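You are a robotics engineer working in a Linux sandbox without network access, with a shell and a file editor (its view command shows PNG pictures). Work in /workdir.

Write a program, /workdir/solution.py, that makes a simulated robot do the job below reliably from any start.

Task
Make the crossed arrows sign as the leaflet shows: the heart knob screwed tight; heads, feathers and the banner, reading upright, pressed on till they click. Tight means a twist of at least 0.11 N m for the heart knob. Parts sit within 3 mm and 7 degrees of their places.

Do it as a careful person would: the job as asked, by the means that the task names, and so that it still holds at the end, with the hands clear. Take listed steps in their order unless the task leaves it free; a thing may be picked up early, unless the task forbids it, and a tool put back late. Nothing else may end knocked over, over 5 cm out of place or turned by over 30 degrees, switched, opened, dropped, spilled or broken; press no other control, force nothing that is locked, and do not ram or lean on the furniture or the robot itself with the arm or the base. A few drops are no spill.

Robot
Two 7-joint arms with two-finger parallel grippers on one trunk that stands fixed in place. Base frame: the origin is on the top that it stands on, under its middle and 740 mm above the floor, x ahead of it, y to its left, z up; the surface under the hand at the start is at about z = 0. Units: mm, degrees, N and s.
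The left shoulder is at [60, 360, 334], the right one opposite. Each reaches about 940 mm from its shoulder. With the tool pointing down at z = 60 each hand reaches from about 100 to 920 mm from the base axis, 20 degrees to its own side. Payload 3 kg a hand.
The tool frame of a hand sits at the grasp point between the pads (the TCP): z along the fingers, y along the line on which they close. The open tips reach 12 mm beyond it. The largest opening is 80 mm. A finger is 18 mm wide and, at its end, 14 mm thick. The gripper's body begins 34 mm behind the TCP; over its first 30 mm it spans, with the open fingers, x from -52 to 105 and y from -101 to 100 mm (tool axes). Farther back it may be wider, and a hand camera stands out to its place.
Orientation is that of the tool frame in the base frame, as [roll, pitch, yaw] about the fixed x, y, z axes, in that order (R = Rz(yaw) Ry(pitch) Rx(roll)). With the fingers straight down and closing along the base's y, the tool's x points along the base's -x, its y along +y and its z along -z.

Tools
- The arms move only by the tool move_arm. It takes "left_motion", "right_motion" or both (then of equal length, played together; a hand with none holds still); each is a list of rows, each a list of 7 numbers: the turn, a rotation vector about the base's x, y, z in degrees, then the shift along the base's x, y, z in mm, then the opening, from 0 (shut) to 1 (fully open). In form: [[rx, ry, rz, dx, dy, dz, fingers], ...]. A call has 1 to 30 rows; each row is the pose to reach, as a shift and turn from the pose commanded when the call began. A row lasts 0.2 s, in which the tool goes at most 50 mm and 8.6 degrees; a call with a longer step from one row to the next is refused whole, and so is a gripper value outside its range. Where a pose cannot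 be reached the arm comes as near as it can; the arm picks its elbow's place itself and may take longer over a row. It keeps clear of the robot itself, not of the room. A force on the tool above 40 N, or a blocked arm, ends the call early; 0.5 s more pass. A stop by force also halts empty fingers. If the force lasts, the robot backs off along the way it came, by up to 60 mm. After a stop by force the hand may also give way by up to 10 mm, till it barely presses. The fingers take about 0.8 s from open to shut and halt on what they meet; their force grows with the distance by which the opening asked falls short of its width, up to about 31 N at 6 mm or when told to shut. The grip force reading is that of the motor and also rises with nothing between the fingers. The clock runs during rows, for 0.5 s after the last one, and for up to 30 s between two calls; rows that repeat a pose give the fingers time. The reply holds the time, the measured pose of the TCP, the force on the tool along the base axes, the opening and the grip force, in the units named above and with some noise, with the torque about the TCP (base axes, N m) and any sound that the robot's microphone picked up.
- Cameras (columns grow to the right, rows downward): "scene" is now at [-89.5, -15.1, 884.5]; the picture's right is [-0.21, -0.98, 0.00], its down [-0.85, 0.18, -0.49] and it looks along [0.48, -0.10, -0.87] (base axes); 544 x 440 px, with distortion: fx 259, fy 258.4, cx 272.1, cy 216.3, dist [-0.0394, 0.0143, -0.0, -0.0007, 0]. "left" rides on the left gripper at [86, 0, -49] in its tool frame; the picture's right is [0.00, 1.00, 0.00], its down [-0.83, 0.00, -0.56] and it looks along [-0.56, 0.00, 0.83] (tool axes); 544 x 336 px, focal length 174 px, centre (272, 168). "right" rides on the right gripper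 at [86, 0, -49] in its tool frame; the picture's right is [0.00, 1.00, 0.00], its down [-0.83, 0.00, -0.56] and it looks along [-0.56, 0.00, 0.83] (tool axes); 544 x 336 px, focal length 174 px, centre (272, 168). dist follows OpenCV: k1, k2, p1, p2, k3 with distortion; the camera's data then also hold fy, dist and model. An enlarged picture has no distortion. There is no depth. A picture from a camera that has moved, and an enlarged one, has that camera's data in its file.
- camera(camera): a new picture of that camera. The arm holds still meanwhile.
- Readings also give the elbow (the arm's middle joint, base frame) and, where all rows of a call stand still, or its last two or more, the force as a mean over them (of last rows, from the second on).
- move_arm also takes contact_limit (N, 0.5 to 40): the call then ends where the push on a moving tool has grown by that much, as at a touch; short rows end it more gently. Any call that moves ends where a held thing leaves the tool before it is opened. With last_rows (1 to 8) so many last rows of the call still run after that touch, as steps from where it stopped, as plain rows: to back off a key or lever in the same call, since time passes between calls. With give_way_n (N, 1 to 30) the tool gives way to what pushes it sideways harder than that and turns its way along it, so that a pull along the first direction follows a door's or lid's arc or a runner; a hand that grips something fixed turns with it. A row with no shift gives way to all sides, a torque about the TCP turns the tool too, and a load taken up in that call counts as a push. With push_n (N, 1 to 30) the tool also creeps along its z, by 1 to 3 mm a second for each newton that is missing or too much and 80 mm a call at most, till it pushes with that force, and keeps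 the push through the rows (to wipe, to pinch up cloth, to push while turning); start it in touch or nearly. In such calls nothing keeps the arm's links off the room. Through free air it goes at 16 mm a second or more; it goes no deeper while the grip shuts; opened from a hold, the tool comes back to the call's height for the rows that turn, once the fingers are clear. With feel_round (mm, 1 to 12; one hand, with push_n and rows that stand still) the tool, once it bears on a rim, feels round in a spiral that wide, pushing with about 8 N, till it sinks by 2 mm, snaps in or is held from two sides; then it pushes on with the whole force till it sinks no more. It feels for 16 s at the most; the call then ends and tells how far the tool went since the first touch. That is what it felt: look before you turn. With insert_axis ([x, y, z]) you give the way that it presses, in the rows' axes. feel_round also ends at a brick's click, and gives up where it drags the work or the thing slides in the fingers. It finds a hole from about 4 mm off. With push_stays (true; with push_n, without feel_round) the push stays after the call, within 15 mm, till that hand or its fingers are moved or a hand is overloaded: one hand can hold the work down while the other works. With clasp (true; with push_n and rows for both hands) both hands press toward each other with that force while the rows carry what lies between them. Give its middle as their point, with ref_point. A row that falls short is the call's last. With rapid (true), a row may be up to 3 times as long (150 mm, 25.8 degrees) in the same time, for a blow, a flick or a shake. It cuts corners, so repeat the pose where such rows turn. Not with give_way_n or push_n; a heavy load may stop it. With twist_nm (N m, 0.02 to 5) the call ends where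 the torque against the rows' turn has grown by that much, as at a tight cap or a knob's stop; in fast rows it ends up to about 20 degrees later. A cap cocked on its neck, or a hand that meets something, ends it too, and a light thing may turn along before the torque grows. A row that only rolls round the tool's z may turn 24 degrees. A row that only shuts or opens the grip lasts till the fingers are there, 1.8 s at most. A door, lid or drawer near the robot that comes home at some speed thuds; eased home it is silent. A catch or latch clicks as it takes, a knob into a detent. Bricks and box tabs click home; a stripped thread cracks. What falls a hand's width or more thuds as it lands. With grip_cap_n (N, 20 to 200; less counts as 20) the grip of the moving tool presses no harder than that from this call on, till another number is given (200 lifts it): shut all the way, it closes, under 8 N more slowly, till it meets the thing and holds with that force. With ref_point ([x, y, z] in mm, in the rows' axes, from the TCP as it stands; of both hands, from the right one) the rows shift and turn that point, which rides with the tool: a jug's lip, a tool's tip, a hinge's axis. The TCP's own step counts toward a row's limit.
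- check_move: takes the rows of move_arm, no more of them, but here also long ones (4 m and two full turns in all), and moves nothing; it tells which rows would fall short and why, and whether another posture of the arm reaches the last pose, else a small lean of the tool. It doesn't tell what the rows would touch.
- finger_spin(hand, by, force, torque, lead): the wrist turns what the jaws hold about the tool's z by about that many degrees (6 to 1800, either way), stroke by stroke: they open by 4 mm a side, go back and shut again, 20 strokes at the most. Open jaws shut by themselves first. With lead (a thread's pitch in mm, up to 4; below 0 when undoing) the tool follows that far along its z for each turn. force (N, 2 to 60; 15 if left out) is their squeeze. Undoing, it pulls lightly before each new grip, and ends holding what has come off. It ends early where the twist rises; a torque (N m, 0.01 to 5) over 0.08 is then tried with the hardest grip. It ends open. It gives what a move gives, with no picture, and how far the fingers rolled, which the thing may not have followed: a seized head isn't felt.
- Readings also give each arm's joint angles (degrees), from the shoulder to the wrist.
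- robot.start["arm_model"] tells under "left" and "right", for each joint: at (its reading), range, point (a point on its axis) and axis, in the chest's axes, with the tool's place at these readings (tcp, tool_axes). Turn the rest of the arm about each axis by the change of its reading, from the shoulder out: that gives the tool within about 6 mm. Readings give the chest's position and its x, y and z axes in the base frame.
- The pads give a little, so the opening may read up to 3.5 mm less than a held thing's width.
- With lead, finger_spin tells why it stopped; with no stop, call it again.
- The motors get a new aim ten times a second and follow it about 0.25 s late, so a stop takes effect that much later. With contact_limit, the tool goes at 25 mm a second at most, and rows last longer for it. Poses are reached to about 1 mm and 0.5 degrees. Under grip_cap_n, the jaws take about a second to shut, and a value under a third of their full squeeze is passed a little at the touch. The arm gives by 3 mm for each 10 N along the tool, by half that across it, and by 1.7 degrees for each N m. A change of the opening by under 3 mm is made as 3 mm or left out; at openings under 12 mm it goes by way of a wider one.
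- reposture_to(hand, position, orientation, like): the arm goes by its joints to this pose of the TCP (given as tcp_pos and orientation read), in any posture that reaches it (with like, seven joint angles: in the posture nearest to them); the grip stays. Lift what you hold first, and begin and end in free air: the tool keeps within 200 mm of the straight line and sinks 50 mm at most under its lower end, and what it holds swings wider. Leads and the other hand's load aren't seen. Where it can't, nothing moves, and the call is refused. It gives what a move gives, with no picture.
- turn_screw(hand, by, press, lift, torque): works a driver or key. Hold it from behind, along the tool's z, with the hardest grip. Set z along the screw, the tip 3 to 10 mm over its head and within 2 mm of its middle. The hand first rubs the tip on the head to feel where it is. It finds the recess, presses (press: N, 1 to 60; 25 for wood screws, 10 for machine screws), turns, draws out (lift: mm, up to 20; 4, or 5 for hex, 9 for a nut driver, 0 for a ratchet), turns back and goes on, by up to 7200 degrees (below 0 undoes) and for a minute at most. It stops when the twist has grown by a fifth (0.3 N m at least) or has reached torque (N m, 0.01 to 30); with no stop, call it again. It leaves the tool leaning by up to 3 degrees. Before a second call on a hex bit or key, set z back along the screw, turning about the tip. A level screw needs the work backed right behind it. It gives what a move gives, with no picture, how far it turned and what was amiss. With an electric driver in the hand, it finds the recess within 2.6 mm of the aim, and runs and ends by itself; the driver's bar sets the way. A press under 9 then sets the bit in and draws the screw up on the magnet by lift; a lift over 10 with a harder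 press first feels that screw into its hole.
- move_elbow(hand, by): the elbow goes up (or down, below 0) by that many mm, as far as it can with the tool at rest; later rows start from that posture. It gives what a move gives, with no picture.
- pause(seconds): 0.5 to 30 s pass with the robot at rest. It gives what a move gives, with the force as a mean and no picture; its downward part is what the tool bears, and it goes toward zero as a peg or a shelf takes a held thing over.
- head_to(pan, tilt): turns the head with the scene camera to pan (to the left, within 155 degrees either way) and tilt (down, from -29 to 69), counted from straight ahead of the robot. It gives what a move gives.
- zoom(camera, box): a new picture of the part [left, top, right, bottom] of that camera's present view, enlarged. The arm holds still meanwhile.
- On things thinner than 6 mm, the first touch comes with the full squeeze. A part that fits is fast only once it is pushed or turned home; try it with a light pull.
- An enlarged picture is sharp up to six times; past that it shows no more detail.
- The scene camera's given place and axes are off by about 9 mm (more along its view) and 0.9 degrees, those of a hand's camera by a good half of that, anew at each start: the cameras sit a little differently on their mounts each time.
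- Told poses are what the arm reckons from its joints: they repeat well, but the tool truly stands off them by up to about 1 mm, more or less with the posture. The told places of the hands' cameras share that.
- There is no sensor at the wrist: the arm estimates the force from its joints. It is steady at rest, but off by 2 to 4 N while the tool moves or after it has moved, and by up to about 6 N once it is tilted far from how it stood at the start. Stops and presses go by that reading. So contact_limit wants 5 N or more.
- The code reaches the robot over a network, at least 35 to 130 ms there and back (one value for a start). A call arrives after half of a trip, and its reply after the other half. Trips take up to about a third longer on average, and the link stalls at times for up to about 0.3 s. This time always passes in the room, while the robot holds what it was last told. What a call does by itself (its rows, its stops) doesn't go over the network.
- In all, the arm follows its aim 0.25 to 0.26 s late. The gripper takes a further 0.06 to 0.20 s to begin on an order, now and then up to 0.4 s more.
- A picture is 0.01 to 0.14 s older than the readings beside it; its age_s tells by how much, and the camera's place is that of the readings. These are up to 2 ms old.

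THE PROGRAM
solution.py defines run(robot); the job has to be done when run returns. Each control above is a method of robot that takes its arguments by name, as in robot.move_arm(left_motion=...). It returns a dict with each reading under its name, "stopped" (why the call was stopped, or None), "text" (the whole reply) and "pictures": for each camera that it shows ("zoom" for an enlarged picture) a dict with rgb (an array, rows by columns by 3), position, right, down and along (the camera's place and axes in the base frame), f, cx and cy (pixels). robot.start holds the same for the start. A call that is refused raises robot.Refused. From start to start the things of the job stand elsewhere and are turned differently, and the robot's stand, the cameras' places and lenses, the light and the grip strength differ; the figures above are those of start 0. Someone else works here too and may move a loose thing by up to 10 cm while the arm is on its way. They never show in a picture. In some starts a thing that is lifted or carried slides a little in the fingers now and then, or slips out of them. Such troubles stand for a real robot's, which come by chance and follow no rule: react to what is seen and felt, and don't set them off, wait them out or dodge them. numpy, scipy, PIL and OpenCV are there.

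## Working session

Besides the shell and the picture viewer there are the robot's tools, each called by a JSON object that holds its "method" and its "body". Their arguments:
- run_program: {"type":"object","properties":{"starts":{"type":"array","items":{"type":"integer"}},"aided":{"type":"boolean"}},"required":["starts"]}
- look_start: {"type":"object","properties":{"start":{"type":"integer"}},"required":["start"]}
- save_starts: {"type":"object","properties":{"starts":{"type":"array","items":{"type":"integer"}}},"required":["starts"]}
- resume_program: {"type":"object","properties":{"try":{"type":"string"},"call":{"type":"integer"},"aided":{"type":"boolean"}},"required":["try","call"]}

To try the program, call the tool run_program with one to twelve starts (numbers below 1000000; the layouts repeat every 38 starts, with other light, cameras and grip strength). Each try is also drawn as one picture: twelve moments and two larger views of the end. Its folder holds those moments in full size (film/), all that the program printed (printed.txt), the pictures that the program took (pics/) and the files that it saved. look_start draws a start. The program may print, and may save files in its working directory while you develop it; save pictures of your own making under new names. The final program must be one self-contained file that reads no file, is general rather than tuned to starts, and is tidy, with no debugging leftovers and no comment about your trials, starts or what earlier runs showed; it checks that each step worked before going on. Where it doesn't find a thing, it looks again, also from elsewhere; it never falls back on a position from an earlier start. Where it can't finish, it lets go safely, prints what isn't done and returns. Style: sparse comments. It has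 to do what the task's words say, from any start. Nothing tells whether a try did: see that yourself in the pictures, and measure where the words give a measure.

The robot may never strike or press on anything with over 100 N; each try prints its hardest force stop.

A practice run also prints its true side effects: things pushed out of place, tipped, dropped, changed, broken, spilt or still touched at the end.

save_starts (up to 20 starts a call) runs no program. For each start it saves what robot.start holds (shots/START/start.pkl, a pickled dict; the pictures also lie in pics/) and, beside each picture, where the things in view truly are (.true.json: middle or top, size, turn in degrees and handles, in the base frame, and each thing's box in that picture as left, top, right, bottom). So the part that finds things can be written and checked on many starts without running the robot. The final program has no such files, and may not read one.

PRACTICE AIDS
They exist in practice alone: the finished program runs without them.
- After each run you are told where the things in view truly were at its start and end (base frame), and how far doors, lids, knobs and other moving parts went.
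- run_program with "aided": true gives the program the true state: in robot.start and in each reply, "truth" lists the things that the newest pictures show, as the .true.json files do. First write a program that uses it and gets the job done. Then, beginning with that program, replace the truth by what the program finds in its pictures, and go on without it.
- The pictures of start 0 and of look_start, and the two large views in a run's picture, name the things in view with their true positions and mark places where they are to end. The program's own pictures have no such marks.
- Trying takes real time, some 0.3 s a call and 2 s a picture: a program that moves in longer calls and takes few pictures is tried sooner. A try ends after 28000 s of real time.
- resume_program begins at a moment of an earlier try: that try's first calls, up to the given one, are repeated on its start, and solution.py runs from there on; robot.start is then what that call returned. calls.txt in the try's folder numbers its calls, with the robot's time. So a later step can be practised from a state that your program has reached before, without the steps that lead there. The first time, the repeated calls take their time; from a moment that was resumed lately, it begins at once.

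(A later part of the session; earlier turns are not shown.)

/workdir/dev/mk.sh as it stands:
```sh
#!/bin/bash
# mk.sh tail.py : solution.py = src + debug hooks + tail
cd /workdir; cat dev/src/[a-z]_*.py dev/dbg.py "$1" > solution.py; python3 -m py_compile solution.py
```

```bash
cd /workdir; sed -n 400,780p dev/src/h_job.py; ps aux | grep python | head
```

```text
            raise Trouble(f'the {part.name} does not go on')
        part.pose, part.placed = arm.pose @ self.in_hand, True
        if part.shape is KNOB:
            return self.screw(part)
        if arm.clicks == clicks:
            arm.push(8 if part.shape in SHAFTS else 30)
        print('    push', arm.force, xyz(inv(T) @ arm.pose))  # DEBUG
        part.done = arm.clicks > clicks and part.shape not in SHAFTS
        if part.dropped and not part.done and part.shape in (HEAD, FEATHER):
            part.placed, part.face_down = False, True
            arm.unload()
            arm.go(raised(T, HOVER - self.height(part)), speed=3)
            raise Trouble(f'the {part.name} does not click, so it has landed face down')
        self.let_go()
        part.pose = part.goal()
        self.confirm(arm, part)

    def confirm(self, arm, part):
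        """Checks by eye that the part sits in its place. A shaft is done once it lies flat there."""
        views = [arm.picture(), arm.picture(apply(part.pose, part.shape.corners * 1.3))]
        self.sign.seen_closely = self.refine(self.sign, views)
        there = self.refine(part, views, (1.5, 1.5, 1, 0.5, 1, 2)) and part.in_place(part.pose)
        if not there and not part.done:
            part.pose, part.placed, part.seen_closely = flat(part.pose), False, False
            raise Trouble(f'the {part.name} does not sit right')
        if part.shape in SHAFTS:
            part.done = part.pose[2, 3] < self.height(part) + 3 and abs(part.pose[2, 0]) < 0.025
        if part.done:
            part.pose = flat(part.pose if there else part.goal(), self.height(part))

    def press(self, part):
        """Presses a part that stands in its place home with the shut fingertips."""
        hands = {(arm, yaw): tool(part.spot, 0, part.shape.slabs[0][2] + 12, yaw) for arm in self.arms for yaw in range(0, 360, 30)}
        costs = {key: key[0].ease(part.pose @ T, *key[0].ascent(part.pose @ T, LOOK)) + key[0].handicap + part.doubts[key]
                 for key, T in hands.items()}
        key = min(costs, key=costs.get)
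        if costs[key] < np.inf:
            arm, local = key[0], hands[key]
            if not arm.calibrated:
                return self.calibrate(arm)
            part.doubts[key] += 2
            self.approach(arm, part.pose @ local)
            if not self.refine(self.sign, [arm.picture()]):
                return self.search(self.sign)
            self.confirm(arm, part)
            T, clicks = flat(part.pose, self.height(part)) @ local, arm.clicks
            arm.grip(0)
            arm.go(raised(T, 18))
            arm.lower(raised(T, -0.5))
            arm.push(10 if part.shape in SHAFTS else 30, 3)
            proud = arm.pose[2, 3] - T[2, 3]
            print('    press', proud, arm.force)  # DEBUG
            part.done = part.shape not in SHAFTS and (arm.clicks > clicks or proud < 0.3)
            arm.unload()
            arm.go(raised(T, 15), speed=15)
            arm.rise(T[2, 3] + LOOK)
            self.confirm(arm, part)
        if not part.done:
            part.placed = part.shape not in SHAFTS or sum(part.doubts.values()) < 3
            raise Trouble(f'the {part.name} is not pressed home')

    def knob_height(self, arm, knob):
        """Measures how the knob stands on the stud."""
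        centred = frame(*self.sign.pose[:2, 3], ON_STUD)
        views = [arm.picture(apply(centred, KNOB.corners * 1.5))]
        T, score = fit(KNOB, self.match(knob, KNOB, centred, views, 0.2)[0], views, (2, 2, 4, 0.3, 0.3, 4), self.cover(knob), 3)
        print('    on stud', xyz(inv(self.sign.pose) @ T), round(score, 2))  # DEBUG
        if score < 0.7 or not knob.in_place(T):
            knob.placed = knob.seen_closely = knob.done
            raise Trouble('the knob is not on the stud')
        knob.pose = flat(T, HOME if knob.done else ON_STUD)
        return T[2, 3]

    def seize(self, knob, angle):
        """Grips the knob on its stud, ready to turn it by this angle or a share of it, which it returns.

        Returns nothing if something else had to be done first.
        """
        def cost(arm, i, turn):
            T = knob.pose @ knob.grips[i].pose
            ease = arm.thread([*arm.ascent(T, LOOK)[::-1], *self.spin(T, turn)], None, 22)[0]
            return ease + angle / turn + arm.handicap + knob.doubts[arm, i]

        mounting = [i for i, grip in enumerate(knob.grips) if grip.mounts]
        costs = {way: cost(*way) for way in itertools.product(self.arms, mounting, angle / np.arange(1, 2 + abs(angle) // 70))}
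        arm, i, turn = min(costs, key=costs.get)
        if costs[arm, i, turn] == np.inf:
            raise Trouble('the knob is out of reach')
        if not arm.calibrated:
            return self.calibrate(arm)
        knob.doubts[arm, i] += 2.5
        grip, before = knob.grips[i], knob.pose
        self.approach(arm, *self.spin(knob.pose @ grip.pose, turn))
        if not self.refine(self.sign, [arm.picture()]):
            return self.search(self.sign)
        self.knob_height(arm, knob)
        if apart(before, knob.pose)[1] > 20:
            return None
        arm.grip(70)
        arm.go(raised(knob.pose @ grip.pose, 30))
        if arm.lower(knob.pose @ grip.pose, 1.5) > 2:
            raise Trouble('something is in the way beside the knob')
        self.clasp(arm, knob, grip)
        return turn

    def spin(self, T, angle):
        return [about(T, self.knob.pose[:2, 3], turn) for turn in np.linspace(0, angle, int(abs(angle) / 31) + 2)]

    def turn_sign(self, goal):
        """Turns the whole sign to this heading by its tight knob, just clear of the table so that the knob takes no twist."""
        sign, knob = self.sign, self.knob
        for _ in range(5):
            if not sign.seen_closely:
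                self.search(sign)
            angle = wrap(goal - heading(sign.pose))
            if abs(angle) < 15:
                return knob.doubts.clear()
            turn = self.seize(knob, angle)
            if not turn:
                continue
            arm, sign.seen_closely = self.held[0], False
            twist = heading(inv(sign.pose) @ knob.pose)  # DEBUG
            before, poses = arm.pose, self.spin(raised(arm.aim, 6), turn)
            while len(poses) > 1 and arm.thread(poses, arm.joints, 25)[1] is None:
                poses.pop()
            try:
                arm.follow(poses, 12)
                print('   lifted', arm.force, arm.pose[2, 3] - before[2, 3], arm.width, len(poses))  # DEBUG
                arm.lower(at_height(arm.aim, before[2, 3]), 1.5)
            finally:
                self.put(sign, flat(arm.pose @ inv(before) @ sign.pose))
            self.let_go(20)
            expected = sign.pose  # DEBUG
            self.observe(arm, sign)
            print('   turned', round(angle), round(turn), sign.seen_closely, xyz(inv(expected) @ sign.pose), 'knob was %.1f' % twist)  # DEBUG

    def screw(self, knob):
        """Turns the held knob home, stroke by stroke, bearing down so that the sign stays put."""
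        arm, push, twists = self.held[0], 10, self.twists

        def rising():
            twists.append(arm.moment[2])
            last = twists[-2:] - np.median(twists)
            return last[-1] > 0.26 or last.mean() > 0.17 or arm.pose[2, 3] < 52

        tight = len(twists) > 1 and self.resists(arm)
        for _ in range(40):
            push = min(20, push + 4 * (self.track(arm, knob) > 5))
            if tight:
                break
            poses = self.stroke(arm, knob, arm.aim, arm.joints)
            if not poses:
                self.regrip(arm, knob)
                poses = self.stroke(arm, knob, arm.aim, arm.joints)
            try:
                stopped = arm.follow([arm.aim, *poses], 8, rising, push)
                print('    turn', len(poses), np.round(np.array(twists[-len(poses) - 1:]) * 100), arm.force, arm.joints.round())  # DEBUG
                tight = stopped and self.resists(arm)
            except Trouble:
                pass
        else:
            raise Trouble('the knob does not get tight')
        self.let_go(20)
        self.sign.seen_closely = self.refine(self.sign, [arm.picture()])
        if self.knob_height(arm, knob) > HOME + 1.5:
            raise Trouble('the knob is not yet down')
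        knob.pose, knob.done = at_height(knob.pose, HOME), True
        knob.doubts.clear()

    def stroke(self, arm, knob, T, start):
        """The poses through which the hand can turn the knob from T. They lie close where the heart stands upright."""
        T, turned = tool(*T[:3, 3], heading(T) + 180), heading(inv(self.sign.pose) @ knob.pose)
        angles = sorted((turned - mark) % 360 for mark in (-1, 4, *range(45, 360, 45)))
        poses = [T] + [about(T, knob.pose[:2, 3], -angle) for angle in angles if 3 < angle < 290]
        return next((poses[1:n] for n in range(len(poses), 1, -1) if arm.thread(poses[:n], start, 8)[0] < np.inf), [])

    def resists(self, arm):
        """Turns the held knob on by a few degrees, till it is plain whether it takes a firm twist."""
        twists, idle, axis = [], np.median(self.twists), (arm.pose @ self.in_hand)[:2, 3]

        def firm():
            return len(twists) > 2 and np.mean(twists[-3:]) > TIGHT

        def plain():
            twists.append(arm.moment[2] - idle)
            return firm() or len(twists) > 2 and np.mean(twists) < 0.13

        arm.follow([about(arm.aim, axis, -angle) for angle in (2, 4, 6, 9, 12, 15)], 8, plain, 15)
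        print('    twist', np.round(np.array(twists) * 100), arm.force, arm.width)  # DEBUG
        return firm()

    def track(self, arm, knob):
        """Finds the sign under the held knob; returns how far it has turned along."""
        self.check_grip()
        held, view = arm.pose @ self.in_hand, arm.picture()
        held, before = frame(*held[:2, 3], ON_STUD, heading(held)), frame(*held[:2, 3], 0, heading(self.sign.pose))
        shafts = [(part.shape, part.colour, part.seat) for part in self.parts if part.shape in SHAFTS]
        self.put(self.sign, sign_turn(before, [view], shafts, (-100, 12)))
        knob.pose = held
        if not self.refine(self.sign, [view], reach=6.0) or arm.pose[2, 3] < 52:
            self.sign.seen_closely = False
            raise Trouble('the sign is not under the knob as it should be')
        knob.pose = held
        print('    track', xyz(inv(self.sign.pose) @ held)[[0, 1, 5]], 'along %.1f' % heading(inv(self.sign.pose) @ before))  # DEBUG
        return heading(inv(self.sign.pose) @ before)

    def regrip(self, arm, knob):
        """Lets go of the knob, turns the hand back and grips it again."""
        arm.unload()
        knob.pose, self.held = at_height(knob.pose, ON_STUD), None
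        arm.chain.load()
        arm.grip(78)
        options = []
        for grip in (grip for grip in knob.grips if grip.mounts):
            T = knob.pose @ grip.pose
            back = (heading(T) - heading(arm.pose) + 45) % 360 - 45
            shares = np.linspace(0, 1, int(abs(back) / 70) + 2)[1:]
            way = [between(arm.pose, about(T, T[:2, 3], -back), share) for share in shares]
            way = [about(W, W[:2, 3], back * share) for W, share in zip(way, shares)]
            cost, run = arm.thread(way, arm.joints, 13)
            if run:
                options.append((len(self.stroke(arm, knob, T, run[-1])), -cost, grip, way))
        length, _, grip, way = max(options, key=lambda option: option[:2], default=(0, 0, None, None))
        if not length:
            raise Trouble('the knob cannot be turned from here')
        if arm.follow(way, 13):
            raise Trouble('the hand met something beside the knob')
        seen, score = fit(KNOB, knob.pose, [arm.picture(apply(knob.pose, KNOB.corners * 1.4))], (2, 2, 3, 0.1, 0.1, 5), reach=4)
        print('      knob', xyz(inv(knob.pose) @ seen), round(score, 2))  # DEBUG
        if score < 0.6:
            raise Trouble('the knob is not where it was left')
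        if norm((seen - knob.pose)[:2, 3]) > 2.5 or abs(heading(inv(knob.pose) @ seen)) > 4:
            knob.pose = frame(*seen[:2, 3], ON_STUD, heading(seen))
            arm.go(knob.pose @ grip.pose, speed=8)
        self.clasp(arm, knob, grip)

    # The whole.

    def advance(self, part):
        """Does the next thing that the part needs."""
        if not self.sign.seen_closely:
            vantages = [] if self.sign.pose is None else self.vantages(self.sign.pose[:2, 3], 190)
            if vantages and not vantages[0][0].calibrated:
                return self.calibrate(vantages[0][0])
            return self.search(self.sign)
        if self.facing is None:
            self.facing = heading(self.sign.pose)
        if part.pose is None:
            return self.search(part)
        if part.placed:
            return self.seize(part, -90) and self.screw(part) if part is self.knob else self.press(part)
        angle = self.knob.done and not part.pose[2, 3] and self.easing(part)
        if angle:
            self.sign.doubts[part] += 0.5
            return self.turn_sign(heading(self.sign.pose) + angle)
        seats = self.seat_costs(part, part.goal())
        stuck = sum(part.doubts[arm] for arm in self.arms) > 2 + 2 * part.doubts['nudges']
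        way = None if stuck else self.plan(part, seats)
        if way is None:
            if not part.seen_closely:
                return self.search(part)
            if min(seats.values()) == np.inf:
                raise Trouble(f'the seat of the {part.name} is out of reach')
            return self.nudge(part)
        arm, i, like, spot = way
        if not arm.calibrated:
            return self.calibrate(arm)
        T = arm.above(levelled(part.pose) @ part.grips[i].pose, LOOK)
        before, shape, known = part.pose, part.shape, part.seen_closely
        if not known or max(apart(arm.pose, T)) > 30 or np.abs(arm.joints - like).max() > 50:
            part.doubts[arm, i] += 4
            self.use(arm).travel(T, like)
            astray = strides(like[None], arm.joints)[0, 0] > 50
            part.doubts[arm, i] -= 2 if astray else 4
            if not self.observe(arm, part):
                return self.search(part)
            if not known or astray or part.placed or part.shape is not shape or max(apart(before, part.pose)) > 8:
                return
        self.take(arm, part, i)
        if part.fallen and spot is None:
            return self.right()
        self.lift()
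        if spot is None:
            self.sign.doubts[part, arm, i] += 2.5
            self.attach()
        else:
            part.relays += 1
            self.lay(itertools.chain([spot], itertools.islice(self.spots(part, arm, part.grips[i], spot, seats), 3)))

    def put_down(self):
        arm, part, grip = self.held
        arm.rise(CARRY + grip.pose[2, 3], 8)
        seats = self.seat_costs(part, None) if part.face_down else None
        self.lay(itertools.islice(self.spots(part, arm, grip, arm.pose @ self.in_hand, seats), 40))

    def aloft(self):
        arm, part, grip = self.held
        return arm.width > 5 and arm.pose[2, 3] > grip.pose[2, 3] + 5 and not part.placed

    def recover(self):
        """Frees the hands after a step went wrong: what is held is laid on bare table, or else set down where it is."""
        for _ in range(3):
            if self.held and self.aloft():
                self.attempt(self.put_down)
        if self.held:
            arm, part, grip = self.held
            part.dropped |= arm.width < grip.width - 8 or self.aloft()
            if self.aloft():
                self.attempt(arm.lower, at_height(arm.pose, grip.pose[2, 3]))
            self.let_go()
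        for arm in self.arms:
            if arm.pose[2, 3] < LOOK:
                arm.unload()
                arm.rise(LOOK + 14, 10)

    def attempt(self, step, *arguments):
        """Runs a step. False if it went wrong."""
        try:
            step(*arguments)
        except Exception as trouble:
            print(f'Setback: {trouble}.')
            print('      at', self.robot.n, [f'{f.name}:{f.lineno}' for f in _tb.extract_tb(trouble.__traceback__)][1:])  # DEBUG
            return False
        return True

    def complete(self, part):
        """Works on a part till it is on; gives up after several setbacks."""
        setbacks = 0
        part.done or print('==', part.name, 'call', self.robot.n)  # DEBUG
        for _ in range(60):
            if part.done or setbacks > 11:
                break
            if not self.attempt(self.advance, part):
                setbacks += 1
                self.attempt(self.recover)
        return part.done

    def review(self):
        """Looks the sign over from up to three sides; what is not seen in its place counts as not done."""
        unseen = [part for part in self.parts if part.done and part.shape not in SHAFTS]
        for arm in self.tour(self.sign):
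            if self.observe(arm, self.sign):
                unseen = [part for part in unseen if not self.sits(arm, part)]
            if not unseen:
                break
        for part in unseen:
            part.done = False

    def sits(self, arm, part):
        view = arm.picture(apply(part.pose, part.shape.corners * 1.3))
        T, score = fit(part.shape, part.pose, [view], (1.5, 1.5, 1, 0.5, 1, 2), self.cover(part), 4)
        print('   review', part.name, xyz(inv(part.goal()) @ T), round(score, 2))  # DEBUG
        return score > 0.55 and part.in_place(T)

    def work(self):
        self.attempt(self.survey, [self.sign, *self.parts])
        for _ in range(2):
            if not all(self.complete(part) or part.placed for part in self.parts):
                break
            for _ in range(3):
                if self.knob.done and abs(wrap(heading(self.sign.pose) - self.facing)) > 25 and not self.attempt(self.turn_sign, self.facing):
                    self.attempt(self.recover)
            if self.attempt(self.review) and all(part.done for part in self.parts):
                break

    def withdraw(self):
        self.attempt(self.recover)
        for arm in sorted(self.arms, key=lambda arm: np.allclose(arm.joints, arm.parked, atol=1)):
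            self.attempt(arm.park)


def run(robot):
    job = Job(robot)
    job.work()
    job.withdraw()
    undone = [part.name for part in job.parts if not part.done]
    print(f'Not done: {", ".join(undone)}.' if undone else 'The sign is finished.')
agent    16978  0.0  0.0   4320  2692 ?        S    16:57   0:00 grep python
```

```bash
cd /workdir; cat dev/t19.py; cat dev/x15.py; cat dev/x16.py; cat dev/x12.py; cat dev/x8.py; cat dev/dbg.py; dev/final.sh; cat dev/base19.txt
```

```text
from t5 import *
class R: pass
def setup(s):
    r=R(); r.start=pickle.load(open(f'/workdir/shots/{s}/start.pkl','rb')); T=layout(s); b=Job(r); room=b.room
    room.wall=(740. if max(t['centre'][0] for t in T.values())>700 or 'light switch rocker' not in T else 690.)-20; room.foot[:]=room.wall
    G=room.GRID; room.table[:]=(G[...,0]>0)&(G[...,0]<room.wall)&(G[...,1]>min(-480,min(t['centre'][1] for n,t in T.items() if n in names)-60))&(G[...,1]<330)
    for n,t in T.items():
        if 'leaflet' in n and 'size' in t:
            m=np.abs(G[0,:,1]-t['centre'][1])<t['size'][0]/2+15; room.foot[m]=t['centre'][0]-t['size'][1]/2-10
    room.table&=G[...,0]<room.foot
    for n,th in zip(names,[b.sign,*b.parts]):
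        if n in T:
            th.pose=frame(*T[n]['centre'][:2],0,T[n]['yaw']); th.seen_closely=True
            P=lattice(th.shape.low,th.shape.high,2).reshape(-1,3); P=P[th.shape.height_at(P)>0]
            room.table[room.cells(*apply(th.pose,P).T[:2])]=False
    for a in b.arms:
        a.calibrated=True; a.handicap=0; a.pose=a.aim=a.home; q=a.chain.solve(a.home); a.joints=a.parked=q[a.chain.strain(q,np.array([[0,0,5000,1.]]*8)).argmin()]
    return b,T
def mount(b,p):
    if p.pose is not None:
        P=lattice(p.shape.low,p.shape.high,2).reshape(-1,3); b.room.table[b.room.cells(*apply(p.pose,P).T[:2])]=True
    p.pose=p.goal(); p.placed=True
if __name__=='__main__':
  for s in map(int,sys.argv[1:]):
    b,T=setup(s); out=[]; t0=time.time()
    for p in b.parts:
        seats=b.seat_costs(p,p.goal()); m=min(seats.values())
        if m==np.inf: out.append('SHIFT')
        elif p.pose is None: out.append('?')
        else:
            w=b.plan(p,seats)
            out.append('DRAG(%d,%d)'%tuple(p.pose[:2,3]) if w is None else w[0].side[0]+('relay%d'%p.grips[w[1]].tilt if w[3] is not None else '')+('!%d'%m if m>4 else ''))
        mount(b,p)
    print(s,'sign',xyz(b.sign.pose)[[0,1,5]].astype(int),' '.join(out),'%.0fs'%(time.time()-t0),flush=True)


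import sys as _sys, io as _io
_run = run
def run(robot):
    robot=Spy(robot); out=_sys.stdout; buf=_io.StringIO(); _sys.stdout=buf; t0=_tm.process_time()
    try: _run(robot)
    except Exception: _tb.print_exc(limit=-4,file=buf)
    _sys.stdout=out; t=buf.getvalue(); open('trace.txt','w').write(t); print(t.splitlines()[-1][:100],'setbacks',t.count('Setback'),'calls',robot.n,'cpu %.0f'%(_tm.process_time()-t0))
    dump()
_rng = np.random.default_rng(); _count = [0]
class _Stop(BaseException): pass
def truth(self):
    t = self.robot.truth.get('heart knob'); return t and (np.round(t['centre']), t.get('yaw'), t.get('tilt'))
def attach(self):
    arm, part, grip = self.held
    _count[0] += 1
    if _count[0] > 5:
        self.put_down(); part.done = True; return
    for _ in range(30):
        tilt = _rng.choice([-27, 45, 45, 38, 60]); z = _rng.uniform(45, 80)
        T = tool(*arm.pose[:2, 3], z, heading(arm.pose) + 180, tilt)
        if arm.thread([between(arm.aim, T, s) for s in (.3, .6, 1)], arm.joints, 30)[1]: break
    arm.go(T); arm.grip(70); arm.grip(0); self.robot.pause(seconds=1); arm.picture()
    print('DROP', tilt, round(z), truth(self))
    self.sign.doubts.clear()
    self.check_grip()
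Job.attach = attach
_roll = Job.roll_upright
def roll(self):
    f = list(self.held[1].forms).index(self.held[1].shape); t = self.held[2].tilt; arm = self.held[0]
    _roll(self); arm.picture(); print('RIGHTED form', f, 'tilt', t, truth(self))
Job.roll_upright = roll
def work(self):
    self.attempt(self.survey, [self.sign, *self.parts])
    for _ in range(2): self.complete(self.knob)
    for p in self.parts: p.done = self.knob.done
Job.work = work


import sys as _sys, io as _io
_run = run
def run(robot):
    robot=Spy(robot); out=_sys.stdout; buf=_io.StringIO(); _sys.stdout=buf; t0=_tm.process_time()
    try: _run(robot)
    except Exception: _tb.print_exc(limit=-4,file=buf)
    _sys.stdout=out; t=buf.getvalue(); open('trace.txt','w').write(t); print(t.splitlines()[-1][:100],'setbacks',t.count('Setback'),'calls',robot.n,'cpu %.0f'%(_tm.process_time()-t0))
    dump()
_line_up = Job.line_up; _rng = np.random.default_rng(); _dropped = Counter()
def truth(self, part):
    return [(np.round(v['centre']), v.get('yaw'), v.get('tilt')) for k, v in self.robot.truth.items() if all(w in k for w in part.name.split())]
def line_up(self):
    arm, part, _ = self.held
    if part.shape not in SHAFTS and _dropped[part.name] < 1 + (part is self.knob):
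        _dropped[part.name] += 1
        for _ in range(20):
            goal = part.goal() @ frame(*_rng.uniform(-60, 60, 2), 0, _rng.uniform(-25, 25))
            T = flat(goal, CARRY) @ inv(self.in_hand)
            if arm.ease(T) < 4: break
        arm.carry(T) or arm.hoist(T); arm.grip(70); arm.grip(0); print('DROP', part.name, xyz(inv(self.sign.pose) @ goal))
        arm.picture(); print('   truth', truth(self, part))
        self.sign.doubts.clear()
        self.check_grip()
    return _line_up(self)
Job.line_up = line_up


import sys as _sys, io as _io
_run = run
def run(robot):
    robot=Spy(robot); out=_sys.stdout; buf=_io.StringIO(); _sys.stdout=buf; t0=_tm.process_time()
    try: _run(robot)
    except Exception: _tb.print_exc(limit=-4,file=buf)
    _sys.stdout=out; t=buf.getvalue(); open('trace.txt','w').write(t); print(t.splitlines()[-1][:100],'setbacks',t.count('Setback'),'calls',robot.n,'cpu %.0f'%(_tm.process_time()-t0))
    dump()
_lift = Job.lift; _rng = np.random.default_rng(); _dropped = set()
def lift(self):
    arm, part, grip = self.held
    _lift(self)
    if part.shape in SHAFTS and part.name not in _dropped:
        _dropped.add(part.name); P = flat(part.pose, 100); arm.rise(114)
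        for s in _rng.permutation([1, -1]):
            way = [P @ frame(roll=s * a) @ grip.pose for a in range(10, 61, 10)]
            if arm.thread(way, arm.joints, 35)[1]:
                arm.go(*way); arm.grip(70); arm.go(*way[::-1], P @ grip.pose); arm.grip(0); print('DROP', part.name); break
        self.check_grip()
Job.lift = lift
def work(self):
    self.attempt(self.survey, [self.sign, *self.parts])
    for p in self.parts[:2]: self.complete(p)
Job.work = work


import sys as _sys, io as _io
_run = run
def run(robot):
    robot=Spy(robot); out=_sys.stdout; buf=_io.StringIO(); _sys.stdout=buf; t0=_tm.process_time()
    try: _run(robot)
    except Exception: _tb.print_exc(limit=-4,file=buf)
    _sys.stdout=out; t=buf.getvalue(); open('trace.txt','w').write(t); print(t.splitlines()[-1][:100],'setbacks',t.count('Setback'),'calls',robot.n,'cpu %.0f'%(_tm.process_time()-t0))
    dump()


# ---- debugging hooks (development only)
import pickle as _pk, time as _tm, traceback as _tb
LOG = []; QUIET = False
class Spy:
    def __init__(s, robot):
        s._r = robot; s.start = robot.start; s.Refused = robot.Refused; s.truth = {t['name']: t for t in robot.start.get('truth', [])}; s.n = 0
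        LOG.append(('start', {}, robot.start))
    def __getattr__(s, name):
        def f(**kw):
            s.n += 1
            try: r = getattr(s._r, name)(**kw)
            except s.Refused as e:
                LOG.append((name, kw, str(e))); QUIET or print('   REFUSED', s.n, name, np.round(kw.get('position', 0)), np.round(kw.get('like', 0)), str(e)[:150]); raise
            LOG.append((name, kw, r))
            for t in r.get('truth', []): s.truth[t['name']] = t
            if r.get('stopped') and not any(k in kw for k in ('twist_nm', 'contact_limit')): print('   STOP', s.n, name, r['stopped'][:150])
            for k in r:
                if any(w in k for w in ('sound', 'hear', 'mic')): print('   SOUND', s.n, k, r[k])
            for line in r.get('text', '').splitlines():
                if any(w in line.lower() for w in ('click', 'thud', 'crack', 'sound', 'heard')): print('   TEXT', s.n, line[:160])
            return r
        return f
def dump():
    out = []
    for n, kw, r in LOG:
        if isinstance(r, dict) and r.get('pictures'):
            r = dict(r, pictures={k: dict(p, rgb=cv2.imencode('.png', np.asarray(p['rgb']))[1]) for k, p in r['pictures'].items()})
        out.append((n, kw, r))
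    _pk.dump(out, open('log.pkl', 'wb'))
np.set_printoptions(precision=1, suppress=True, linewidth=200)
def xyz(T): return np.r_[T[:3,3],Rotation.from_matrix(T[:3,:3]).as_euler('xyz',degrees=True)]
FITS = []; _SHAPES = [SIGN, *SHAFTS, HEAD, FEATHER, BANNER, KNOB, *[s for f in FALLEN.values() for s in f.values()], *TIPPED]
_vi = View.__init__
def _init(s, *a, **k): _vi(s, *a, **k); s.call = len(LOG) - 1
View.__init__ = _init
_fit = fit
def fit(shape, T, views, spread, others=(), reach=5.0):
    out = _fit(shape, T, views, spread, others, reach)
    FITS.append((len(LOG) - 1, _SHAPES.index(shape), T, [(v.call, v.pose, v.hand, v.table) for v in views], spread, [(_SHAPES.index(s), P) for s, P in others], reach, *out))
    return out
_dump = dump
def dump(): _dump(); _pk.dump(FITS, open('fits.pkl', 'wb'))
undefined set()
unused set()
unread attrs set()
2180 lines; 50 over 120; 13 over 130; False 7 prints
0 sign [332 -38 -87] r l rrelay0 lrelay-27 r l r l 12s
1 sign [364 -92 -90] r l l lrelay-27 r r l r 9s
2 sign [ 342 -309  -91] l r rrelay45 r l l rrelay0 SHIFT 42s
```

{"method": "run_program", "body": {"starts": [1040,1041,1042,1043]}}

```text
start 1040: the program ran to its end; ended at 742 s after 619 calls; force stops 0; side effects: none; picture: runs/047_start1040/film.png
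truly, at the start (base frame, mm): round sign middle [391.0, -8.0, 21.0], turned -93.0 degrees; white arrow shaft middle [534.0, 311.0, 12.0], turned -161.0 degrees; brown arrow shaft middle [119.0, -129.0, 12.0], turned 35.0 degrees; white arrow head middle [535.0, -296.0, 5.0], turned 11.0 degrees; white arrow feather middle [172.0, 178.0, 5.0], turned -93.0 degrees; brown arrow head middle [246.0, 191.0, 5.0], turned 105.0 degrees; brown arrow feather middle [418.0, -201.0, 5.0], turned -117.0 degrees; heart knob middle [275.0, -392.0, 13.0], turned 65.0 degrees; word banner middle [232.0, -257.0, 5.0], turned 33.0 degrees; light switch rocker middle [734.0, -450.0, 453.0], turned to 7.0 degrees (shut -7.0, open 7.0); leaflet middle [632.0, -15.0, 133.0], turned -90.0 degrees
truly, at the end (base frame, mm): round sign middle [394.0, -11.0, 21.0], turned -93.0 degrees; white arrow shaft middle [393.0, -11.0, 29.0], turned -48.0 degrees; brown arrow shaft middle [393.0, -11.0, 29.0], turned 42.0 degrees; white arrow head middle [457.0, -82.0, 37.0], turned -48.0 degrees; white arrow feather middle [337.0, 52.0, 37.0], turned -48.0 degrees; brown arrow head middle [464.0, 53.0, 37.0], turned 42.0 degrees; brown arrow feather middle [330.0, -68.0, 37.0], turned 42.0 degrees; heart knob middle [392.0, -11.0, 45.0], turned -91.0 degrees; word banner middle [302.0, -6.0, 23.0], turned -93.0 degrees; red short wedge block middle [421.0, 433.0, 9.0], turned -3.0 degrees; pink long wedge block middle [428.0, 506.0, 9.0], turned 4.0 degrees; pink slim slant block middle [283.0, 431.0, 9.0], turned 4.0 degrees; red square block middle [283.0, 504.0, 9.0], turned -178.0 degrees; white square block middle [428.0, 577.0, 9.0], turned -176.0 degrees; teal wide slant block middle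 [283.0, 577.0, 9.0], turned -176.0 degrees
truly, parts that move: light switch rocker turns from -7 (shut) to 7 (open) degrees: 7 at the start, 7 to 7 on the way, 7 at the end
Setback: the left arm was stopped (stopped (left hand): the held thing left the tool; the commanded pose is now the measured one).
The sign is finished.

start 1041: the program ran to its end; ended at 800 s after 662 calls; force stops 0; side effects: none; picture: runs/047_start1041/film.png
truly, at the start (base frame, mm): round sign middle [356.0, -336.0, 21.0], turned -88.0 degrees; white arrow shaft middle [294.0, -138.0, 12.0], turned -14.0 degrees; brown arrow shaft middle [234.0, -719.0, 12.0], turned -18.0 degrees; white arrow feather middle [335.0, 6.0, 5.0], turned -129.0 degrees; brown arrow head middle [226.0, -51.0, 5.0], turned 49.0 degrees; brown arrow feather middle [300.0, -616.0, 5.0], turned 7.0 degrees; heart knob middle [438.0, -560.0, 13.0], turned 3.0 degrees; word banner middle [551.0, -656.0, 5.0], turned -106.0 degrees; leaflet middle [618.0, -341.0, 133.0], turned -88.0 degrees; red short wedge block middle [421.0, 133.0, 9.0], turned -3.0 degrees; pink long wedge block middle [428.0, 206.0, 9.0], turned 4.0 degrees; white square block middle [428.0, 277.0, 9.0], turned -176.0 degrees; pink slim slant block middle [283.0, 131.0, 9.0], turned 4.0 degrees
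truly, at the end (base frame, mm): round sign middle [364.0, -340.0, 21.0], turned -88.0 degrees; white arrow shaft middle [364.0, -339.0, 29.0], turned -43.0 degrees; brown arrow shaft middle [365.0, -339.0, 29.0], turned 47.0 degrees; white arrow head middle [434.0, -405.0, 37.0], turned -43.0 degrees; white arrow feather middle [302.0, -281.0, 37.0], turned -43.0 degrees; brown arrow head middle [430.0, -270.0, 37.0], turned 47.0 degrees; brown arrow feather middle [306.0, -401.0, 37.0], turned 47.0 degrees; heart knob middle [363.0, -340.0, 45.0], turned -85.0 degrees; word banner middle [272.0, -343.0, 23.0], turned -88.0 degrees; quilt frame middle [358.0, 455.0, 18.0], turned -90.0 degrees; leaflet middle [632.0, 455.0, 133.0], turned -90.0 degrees; white square block middle [428.0, 277.0, 9.0], turned -176.0 degrees; pink long wedge block middle [428.0, 631.0, 9.0], turned 177.0 degrees; teal wide slant block middle [283.0, 277.0, 9.0], turned -176.0 degrees
truly, parts that move: light switch rocker turns from -7 (shut) to 7 (open) degrees: 7 at the start, 7 to 7 on the way, 7 at the end
The sign is finished.

start 1042: the program ran to its end; ended at 880 s after 786 calls; force stops 0; side effects: none; picture: runs/047_start1042/film.png
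truly, at the start (base frame, mm): round sign middle [349.0, -422.0, 21.0], turned 11.0 degrees; white arrow shaft middle [252.0, -239.0, 12.0], turned -5.0 degrees; brown arrow shaft middle [515.0, -739.0, 12.0], turned -115.0 degrees; white arrow head middle [403.0, -649.0, 5.0], turned -148.0 degrees; white arrow feather middle [390.0, -58.0, 5.0], turned -1.0 degrees; brown arrow head middle [313.0, -142.0, 5.0], turned 115.0 degrees; brown arrow feather middle [195.0, -671.0, 5.0], turned -74.0 degrees; heart knob middle [304.0, -735.0, 13.0], turned 113.0 degrees; word banner middle [113.0, -774.0, 5.0], turned -133.0 degrees; red short wedge block middle [422.0, 33.0, 9.0], turned -3.0 degrees; pink long wedge block middle [428.0, 106.0, 9.0], turned 4.0 degrees; white square block middle [428.0, 177.0, 9.0], turned -176.0 degrees; pink slim slant block middle [283.0, 31.0, 9.0], turned 4.0 degrees; red square block middle [283.0, 104.0, 9.0], turned -178.0 degrees; teal wide slant block middle [283.0, 177.0, 9.0], turned -176.0 degrees; leaflet middle [627.0, -369.0, 133.0], turned -88.0 degrees
truly, at the end (base frame, mm): round sign middle [356.0, -422.0, 21.0], turned 11.0 degrees; white arrow shaft middle [356.0, -422.0, 29.0], turned 56.0 degrees; brown arrow shaft middle [357.0, -422.0, 29.0], turned 146.0 degrees; white arrow head middle [410.0, -343.0, 37.0], turned 56.0 degrees; white arrow feather middle [309.0, -493.0, 37.0], turned 56.0 degrees; brown arrow head middle [278.0, -369.0, 37.0], turned 146.0 degrees; brown arrow feather middle [427.0, -470.0, 37.0], turned 146.0 degrees; heart knob middle [357.0, -424.0, 45.0], turned 13.0 degrees; word banner middle [374.0, -513.0, 23.0], turned 11.0 degrees; quilt frame middle [358.0, 355.0, 18.0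], turned -90.0 degrees; pink long wedge block middle [428.0, 531.0, 9.0], turned 177.0 degrees; leaflet middle [632.0, 355.0, 133.0], turned -90.0 degrees; pink slim slant block middle [428.0, 606.0, 9.0], turned 177.0 degrees; red short wedge block middle [276.0, 604.0, 9.0], turned -178.0 degrees
truly, parts that move: light switch rocker turns from -7 (shut) to 7 (open) degrees: 7 at the start, 7 to 7 on the way, 7 at the end
Setback: the right arm was stopped (stopped (right hand): the held thing left the tool; the commanded pose is now the measured one).
The sign is finished.

start 1043: the program ran to its end; ended at 821 s after 626 calls; force stops 0; side effects: none; picture: runs/047_start1043/film.png
truly, at the start (base frame, mm): round sign middle [351.0, -36.0, 21.0], turned -88.0 degrees; white arrow shaft middle [202.0, 203.0, 12.0], turned 154.0 degrees; brown arrow shaft middle [377.0, -191.0, 12.0], turned 3.0 degrees; white arrow head middle [546.0, -355.0, 5.0], turned -42.0 degrees; white arrow feather middle [430.0, 346.0, 5.0], turned -57.0 degrees; brown arrow head middle [287.0, 368.0, 5.0], turned -88.0 degrees; brown arrow feather middle [118.0, -190.0, 5.0], turned -2.0 degrees; heart knob middle [311.0, -378.0, 13.0], turned -21.0 degrees; word banner middle [225.0, -244.0, 5.0], turned 55.0 degrees; light switch rocker middle [734.0, -450.0, 453.0], turned to 7.0 degrees (shut -7.0, open 7.0); leaflet middle [613.0, -25.0, 133.0], turned -85.0 degrees; red short wedge block middle [422.0, 433.0, 9.0], turned -3.0 degrees
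truly, at the end (base frame, mm): round sign middle [357.0, -43.0, 21.0], turned -91.0 degrees; white arrow shaft middle [357.0, -43.0, 29.0], turned -46.0 degrees; brown arrow shaft middle [357.0, -43.0, 29.0], turned 44.0 degrees; white arrow head middle [424.0, -111.0, 37.0], turned -46.0 degrees; white arrow feather middle [298.0, 19.0, 37.0], turned -46.0 degrees; brown arrow head middle [426.0, 24.0, 37.0], turned 44.0 degrees; brown arrow feather middle [296.0, -102.0, 37.0], turned 44.0 degrees; heart knob middle [356.0, -43.0, 45.0], turned -88.0 degrees; word banner middle [266.0, -41.0, 23.0], turned -91.0 degrees; red short wedge block middle [422.0, 433.0, 9.0], turned -3.0 degrees; pink long wedge block middle [428.0, 506.0, 9.0], turned 4.0 degrees; pink slim slant block middle [283.0, 431.0, 9.0], turned 4.0 degrees; red square block middle [283.0, 504.0, 9.0], turned -178.0 degrees; white square block middle [428.0, 577.0, 9.0], turned -176.0 degrees; teal wide slant block middle [283.0, 577.0, 9.0], turned -176.0 degrees
truly, parts that move: light switch rocker turns from -7 (shut) to 7 (open) degrees: 7 at the start, 7 to 7 on the way, 7 at the end
Setback: the left arm found no way.
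Setback: the left arm found no way.
Setback: the left arm found no way.
The sign is finished.
```

```bash
cd /workdir; cp solution.py dev/clean_047.py; cp -r dev/src dev/src_047; cat dev/base19.txt; ps aux | grep t19 | head -3; cat dev/t5.py | head -20
```

```text
0 sign [332 -38 -87] r l rrelay0 lrelay-27 r l r l 12s
1 sign [364 -92 -90] r l l lrelay-27 r r l r 9s
2 sign [ 342 -309  -91] l r rrelay45 r l l rrelay0 SHIFT 42s
3 sign [ 381 -510  -85] r r r rrelay45 lrelay-20 r r r 19s
4 sign [325 -47 -88] r l rrelay45 r r r r r 14s
5 sign [368   0   3] r l lrelay-27 l r r l r 8s
6 sign [374 -13 -84] r l r l r r l l 11s
7 sign [ 325 -470  -89] r r r r r r r rrelay0 13s
8 sign [ 366 -307 -169] l r r r r l r r 16s
9 sign [254  21 -91] r l r l r r l r 8s
10 sign [363 -62 -94] r l lrelay-20 r r rrelay0 l r 10s
11 sign [ 339 -441  -87] lrelay0 r ? r r lrelay-10 r rrelay0!4 77s
12 sign [314  -1 -92] r l r lrelay-27 r r l l 7s
13 sign [360  11   3] r l l r DRAG(179,286) r l r 6s
14 sign [391  -8 -92] l l lrelay-20 r r r l l 11s
15 sign [ 356 -336  -88] l r r ? l l r rrelay0!14 71s
16 sign [ 349 -422   10] r r r r r r r r 5s
17 sign [351 -36 -88] r l l rrelay0 lrelay0 l lrelay-10 l 12s
18 sign [263 -32  78] lrelay0 l r l l r lrelay-10 l 16s
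19 sign [ 344 -394 -104] l r rrelay-10 rrelay0 r l r SHIFT 10s
20 sign [ 374 -434  -87] rrelay-10 r r r lrelay-20 r r rrelay0 15s
21 sign [366 -37   0] r r rrelay0 l r l l l 10s
22 sign [385  15  89] r l lrelay-20 l r r l SHIFT 7s
23 sign [ 390 -304  -86] l r r r l l r ? 4s
24 sign [ 365 -462  -89] r r r rrelay-10 r r r rrelay0 22s
25 sign [373   9 -96] r l l l r r lrelay15 r 6s
26 sign [240 -80  -4] l l ? r l l l l 3s
27 sign [ 361 -124  -96] r l rrelay0 r lrelay0 l r r 6s
28 sign [ 330 -417   -8] r r ? r r lrelay0 r r 9s
29 sign [340  -8 173] r lrelay0 rrelay0 r r r r l 11s
30 sign [ 317 -328   18] l r ? r r!4 lrelay0 r r 9s
31 sign [322 -35 -87] r l l lrelay-20 r r l r 6s
32 sign [ 203 -113  170] r l lrelay-20 rrelay-10 l r r l 18s
33 sign [ 338 -236  -88] l r ? r l lrelay0 ? rrelay0 8s
34 sign [ 295 -353  139] l rrelay0 rrelay0 SHIFT rrelay0 l ? rrelay0 51s
35 sign [ 320 -247  -88] l r r rrelay45 l lrelay-10 rrelay0 ? 16s
36 sign [ 202   88 -167] r rrelay0 l l r r lrelay0 r 19s
37 sign [333   9  -8] rrelay-10 l r l r l rrelay0 l 10s
agent    17232  0.0  0.0   3452   528 ?        R    17:26   0:00 grep t19
from vis import *
import time
names=['round sign','white arrow shaft','brown arrow shaft','heart knob','white arrow head','brown arrow head','white arrow feather','brown arrow feather','word banner']
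def layout(s):
    T={}
    for c in ['scene','left','right']:
        for t in json.load(open(f'/workdir/shots/{s}/pics/000_{c}.true.json'))['things']: T[t['name']]=t
    return T
def trueroom(T):
    r=Room(); r.wall=740. if max(t['centre'][0] for t in T.values())>700 or 'light switch rocker' not in T else 690.; r.foot[:]=2000
    for n,t in T.items():
        if 'leaflet' in n and 'size' in t:
            m=np.abs(r.YS-t['centre'][1])<t['size'][0]/2+5; r.foot[m]=t['centre'][0]-t['size'][1]/2
    return r
if __name__=='__main__':
  for s in range(38):
    st=pickle.load(open(f'/workdir/shots/{s}/start.pkl','rb')); T=layout(s); room=trueroom(T)
    C={h:Chain(h,st,room) for h in('left','right')}; far=np.array([[0,0,5000,1.]])
    def best(h,P):
        q=C[h].solve(P)
```

View /workdir/runs/047_start1043/film.png

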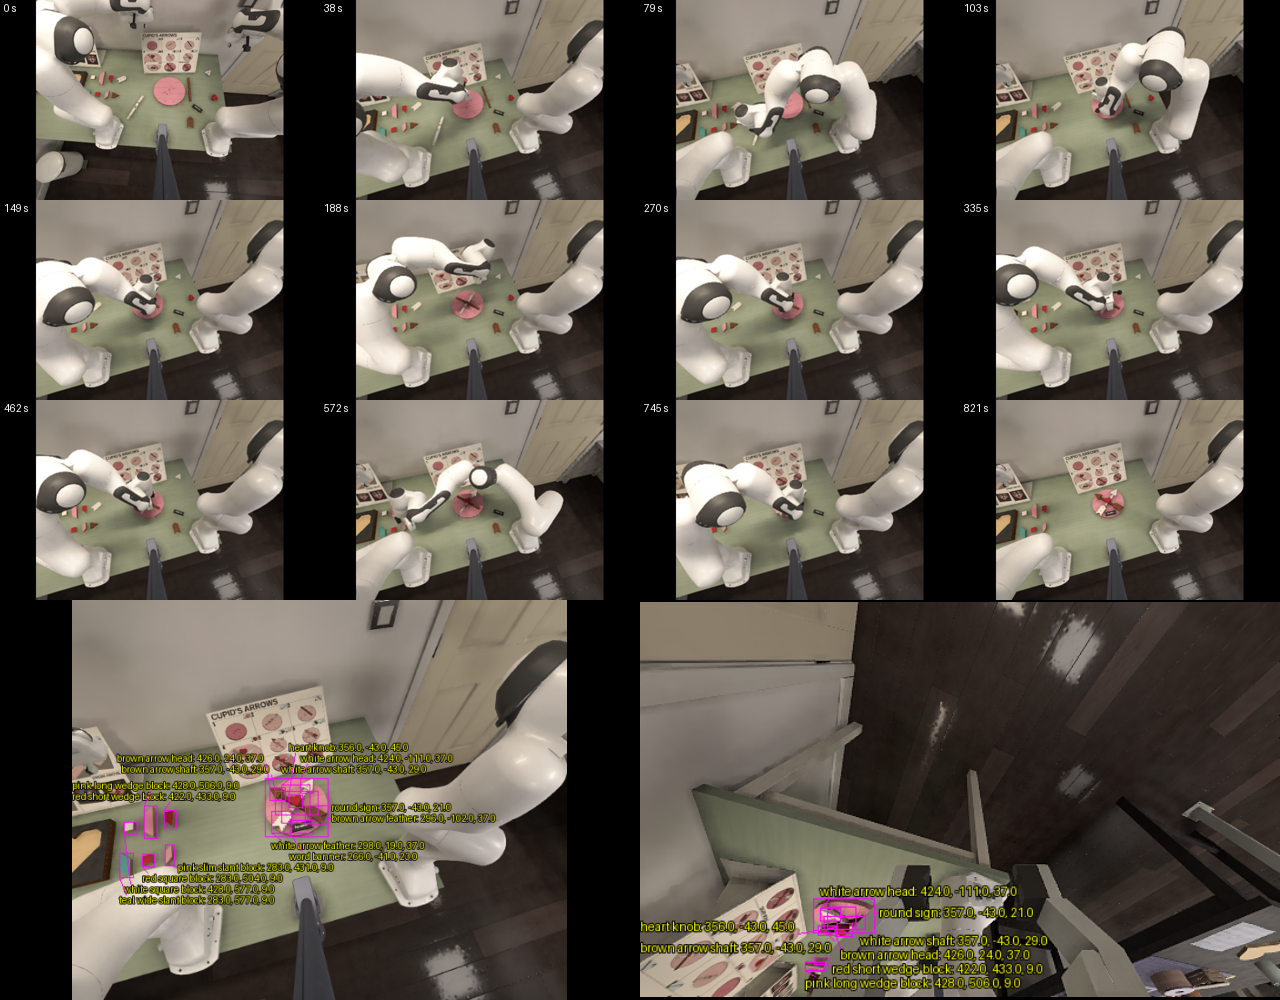

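```bash
cd /workdir/dev; (nohup python3 t19.py $(seq 0 37) > new19.txt 2>&1 &); head -5 vis.py; cd ..; ls runs/047_start1043; cat runs/047_start1043/printed.txt; sed -n 125,260p runs/047_start1043/calls.txt | cut -c1-150
```

```text
import sys,pickle,glob,json,os
os.chdir("/workdir")
sys.path.insert(0,'/workdir/dev')
exec(''.join(open(f).read() for f in sorted(glob.glob('/workdir/dev/src/[a-z]_*.py'))))
np.set_printoptions(precision=2,suppress=True,linewidth=170)
calls.txt
film
film.png
pics
printed.txt
solution.py
Setback: the left arm found no way.
Setback: the left arm found no way.
Setback: the left arm found no way.
The sign is finished.
125 167.4 s camera
126 167.8 s zoom
127 178.1 s reposture_to
128 199.8 s reposture_to
129 199.9 s camera
130 200.2 s zoom
131 214.8 s move_arm
132 214.9 s check_move
133 216.3 s move_arm
134 216.4 s zoom
135 216.6 s check_move
136 217.4 s move_arm
137 217.5 s check_move
138 221.5 s move_arm
139 223.5 s move_arm
140 223.6 s check_move
141 225.6 s move_arm
142 226.9 s reposture_to
143 228.0 s reposture_to
144 229.1 s reposture_to
145 229.2 s camera
146 229.4 s check_move
147 230.6 s move_arm
148 230.7 s check_move
149 234.8 s move_arm
150 238.8 s move_arm
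151 240.0 s move_arm
152 240.1 s check_move
153 241.7 s move_arm
154 242.0 s check_move
155 243.4 s move_arm
156 246.0 s reposture_to
157 246.1 s camera
158 246.4 s zoom
159 248.7 s move_arm
160 248.8 s check_move
161 250.2 s move_arm
162 250.3 s zoom
163 250.5 s check_move
164 251.3 s move_arm
165 251.4 s check_move
166 255.6 s move_arm
167 257.7 s move_arm
168 257.8 s check_move
169 259.8 s move_arm
170 261.8 s reposture_to
171 263.5 s reposture_to
172 263.6 s camera
173 263.8 s camera
174 263.9 s zoom
175 264.3 s check_move
176 265.7 s move_arm
177 265.8 s camera
178 265.9 s zoom
179 266.2 s check_move
180 267.0 s move_arm
181 267.1 s check_move
182 270.0 s move_arm
183 270.1 s camera
184 271.3 s reposture_to
185 272.6 s reposture_to
186 273.5 s reposture_to
187 275.3 s reposture_to
188 277.1 s reposture_to
189 278.8 s reposture_to
190 278.9 s camera
191 279.4 s check_move
192 280.6 s move_arm
193 282.0 s move_arm
194 284.9 s reposture_to
195 287.2 s reposture_to
196 289.5 s reposture_to
197 291.7 s reposture_to
198 291.8 s zoom
199 292.0 s check_move
200 292.8 s move_arm
201 294.2 s move_arm
202 295.2 s reposture_to
203 296.9 s reposture_to
204 298.8 s reposture_to
205 300.5 s reposture_to
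206 302.3 s reposture_to
207 304.1 s reposture_to
208 304.9 s reposture_to
209 306.7 s reposture_to
210 306.8 s camera
211 307.1 s check_move
212 308.3 s move_arm
213 309.7 s move_arm
214 312.4 s reposture_to
215 314.7 s reposture_to
216 317.0 s reposture_to
217 319.3 s reposture_to
218 319.4 s zoom
219 321.5 s move_arm
220 322.4 s reposture_to
221 324.2 s reposture_to
222 326.0 s reposture_to
223 327.9 s reposture_to
224 329.6 s reposture_to
225 331.4 s reposture_to
226 333.2 s reposture_to
227 333.3 s camera
228 333.6 s check_move
229 334.8 s move_arm
230 336.7 s move_arm
231 339.6 s reposture_to
232 341.9 s reposture_to
233 344.1 s reposture_to
234 346.4 s reposture_to
235 346.5 s zoom
236 348.5 s move_arm
237 349.4 s reposture_to
238 351.2 s reposture_to
239 352.1 s reposture_to
240 353.9 s reposture_to
241 355.7 s reposture_to
242 357.4 s reposture_to
243 359.2 s reposture_to
244 361.0 s reposture_to
245 361.1 s camera
246 361.4 s check_move
247 362.7 s move_arm
248 364.1 s move_arm
249 366.9 s reposture_to
250 369.1 s reposture_to
251 371.4 s reposture_to
252 373.7 s reposture_to
253 373.8 s zoom
254 375.4 s move_arm
255 376.4 s reposture_to
256 378.2 s reposture_to
257 380.0 s reposture_to
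258 381.7 s reposture_to
259 382.6 s reposture_to
260 384.3 s reposture_to
```

```bash
cd /workdir; dev/mk.sh dev/x8.py; cat dev/sb.sh dev/tr.sh dev/rp.py | head -80
```

```text
#!/bin/bash
# sb.sh run [n]: setbacks of a run
grep -A1 "Setback\|STOP\|REFUSED\|^==\|slid\|DROP" /workdir/runs/$1/trace.txt | grep "Setback\|STOP\|REFUSED\|^==\|slid\|DROP\| at [0-9]" | sed "s/  */ /g; s/'//g; s/\[ /[/g; s/Setback: /SB /; s/advance:/adv:/; s/; the commanded pose is now the measured one//; s/(the readings are from after the stop)//; s/it found no way there; nothing moved//; s/reposture_to/repo/" | awk '/^ at /{printf "%s",$0; next}{printf "\n%s",$0}' | cut -c1-210 | uniq -c | sed 's/^ *1 //; s/^ *//' | head -${2:-30}; echo
#!/bin/bash
# tr.sh run from-pattern [n] [drop-pattern]: compact trace
sed -n "/$2/,\$p" /workdir/runs/$1/trace.txt | grep -v "TEXT\|${4:-ZZZ}" | sed "s/  */ /g; s/\[ /[/g; s/'//g; s/attempt:[0-9]*, //; s/advance:/adv:/" | cut -c1-170 | uniq -c | sed 's/^ *1 //; s/^ *//' | head -${3:-40}
# rp.py: job=upto(run, call): replays a run's own build up to a call
import sys,os,pickle,cv2,numpy as np,runpy,io,contextlib
class Halt(BaseException): pass
def upto(run,call):
    L=pickle.load(open(f'/workdir/runs/{run}/log.pkl','rb'))
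    for n,kw,r in L:
        if isinstance(r,dict):
            for p in (r.get('pictures') or {}).values(): p['rgb']=cv2.imdecode(p['rgb'],1)
    class Robot:
        class Refused(Exception): pass
        start=L[0][2]; i=0
        def __getattr__(s,name):
            def f(**kw):
                s.i+=1; n,k,r=L[s.i]
                if s.i==call: raise Halt()
                assert n==name,('diverged',s.i,n,name)
                if isinstance(r,str): raise s.Refused(r)
                return r
            return f
    g={}; exec(compile(open(f'/workdir/runs/{run}/solution.py').read(),'solution.py','exec'),g)
    job=g["Job"](g["Spy"](Robot())); tb=None
    try:
        with contextlib.redirect_stdout(io.StringIO()): job.work()
    except Halt as h: tb=h.__traceback__
    frames={}
    while tb: frames[tb.tb_frame.f_code.co_name]=tb.tb_frame.f_locals; tb=tb.tb_next
    return job,g,L,frames
```

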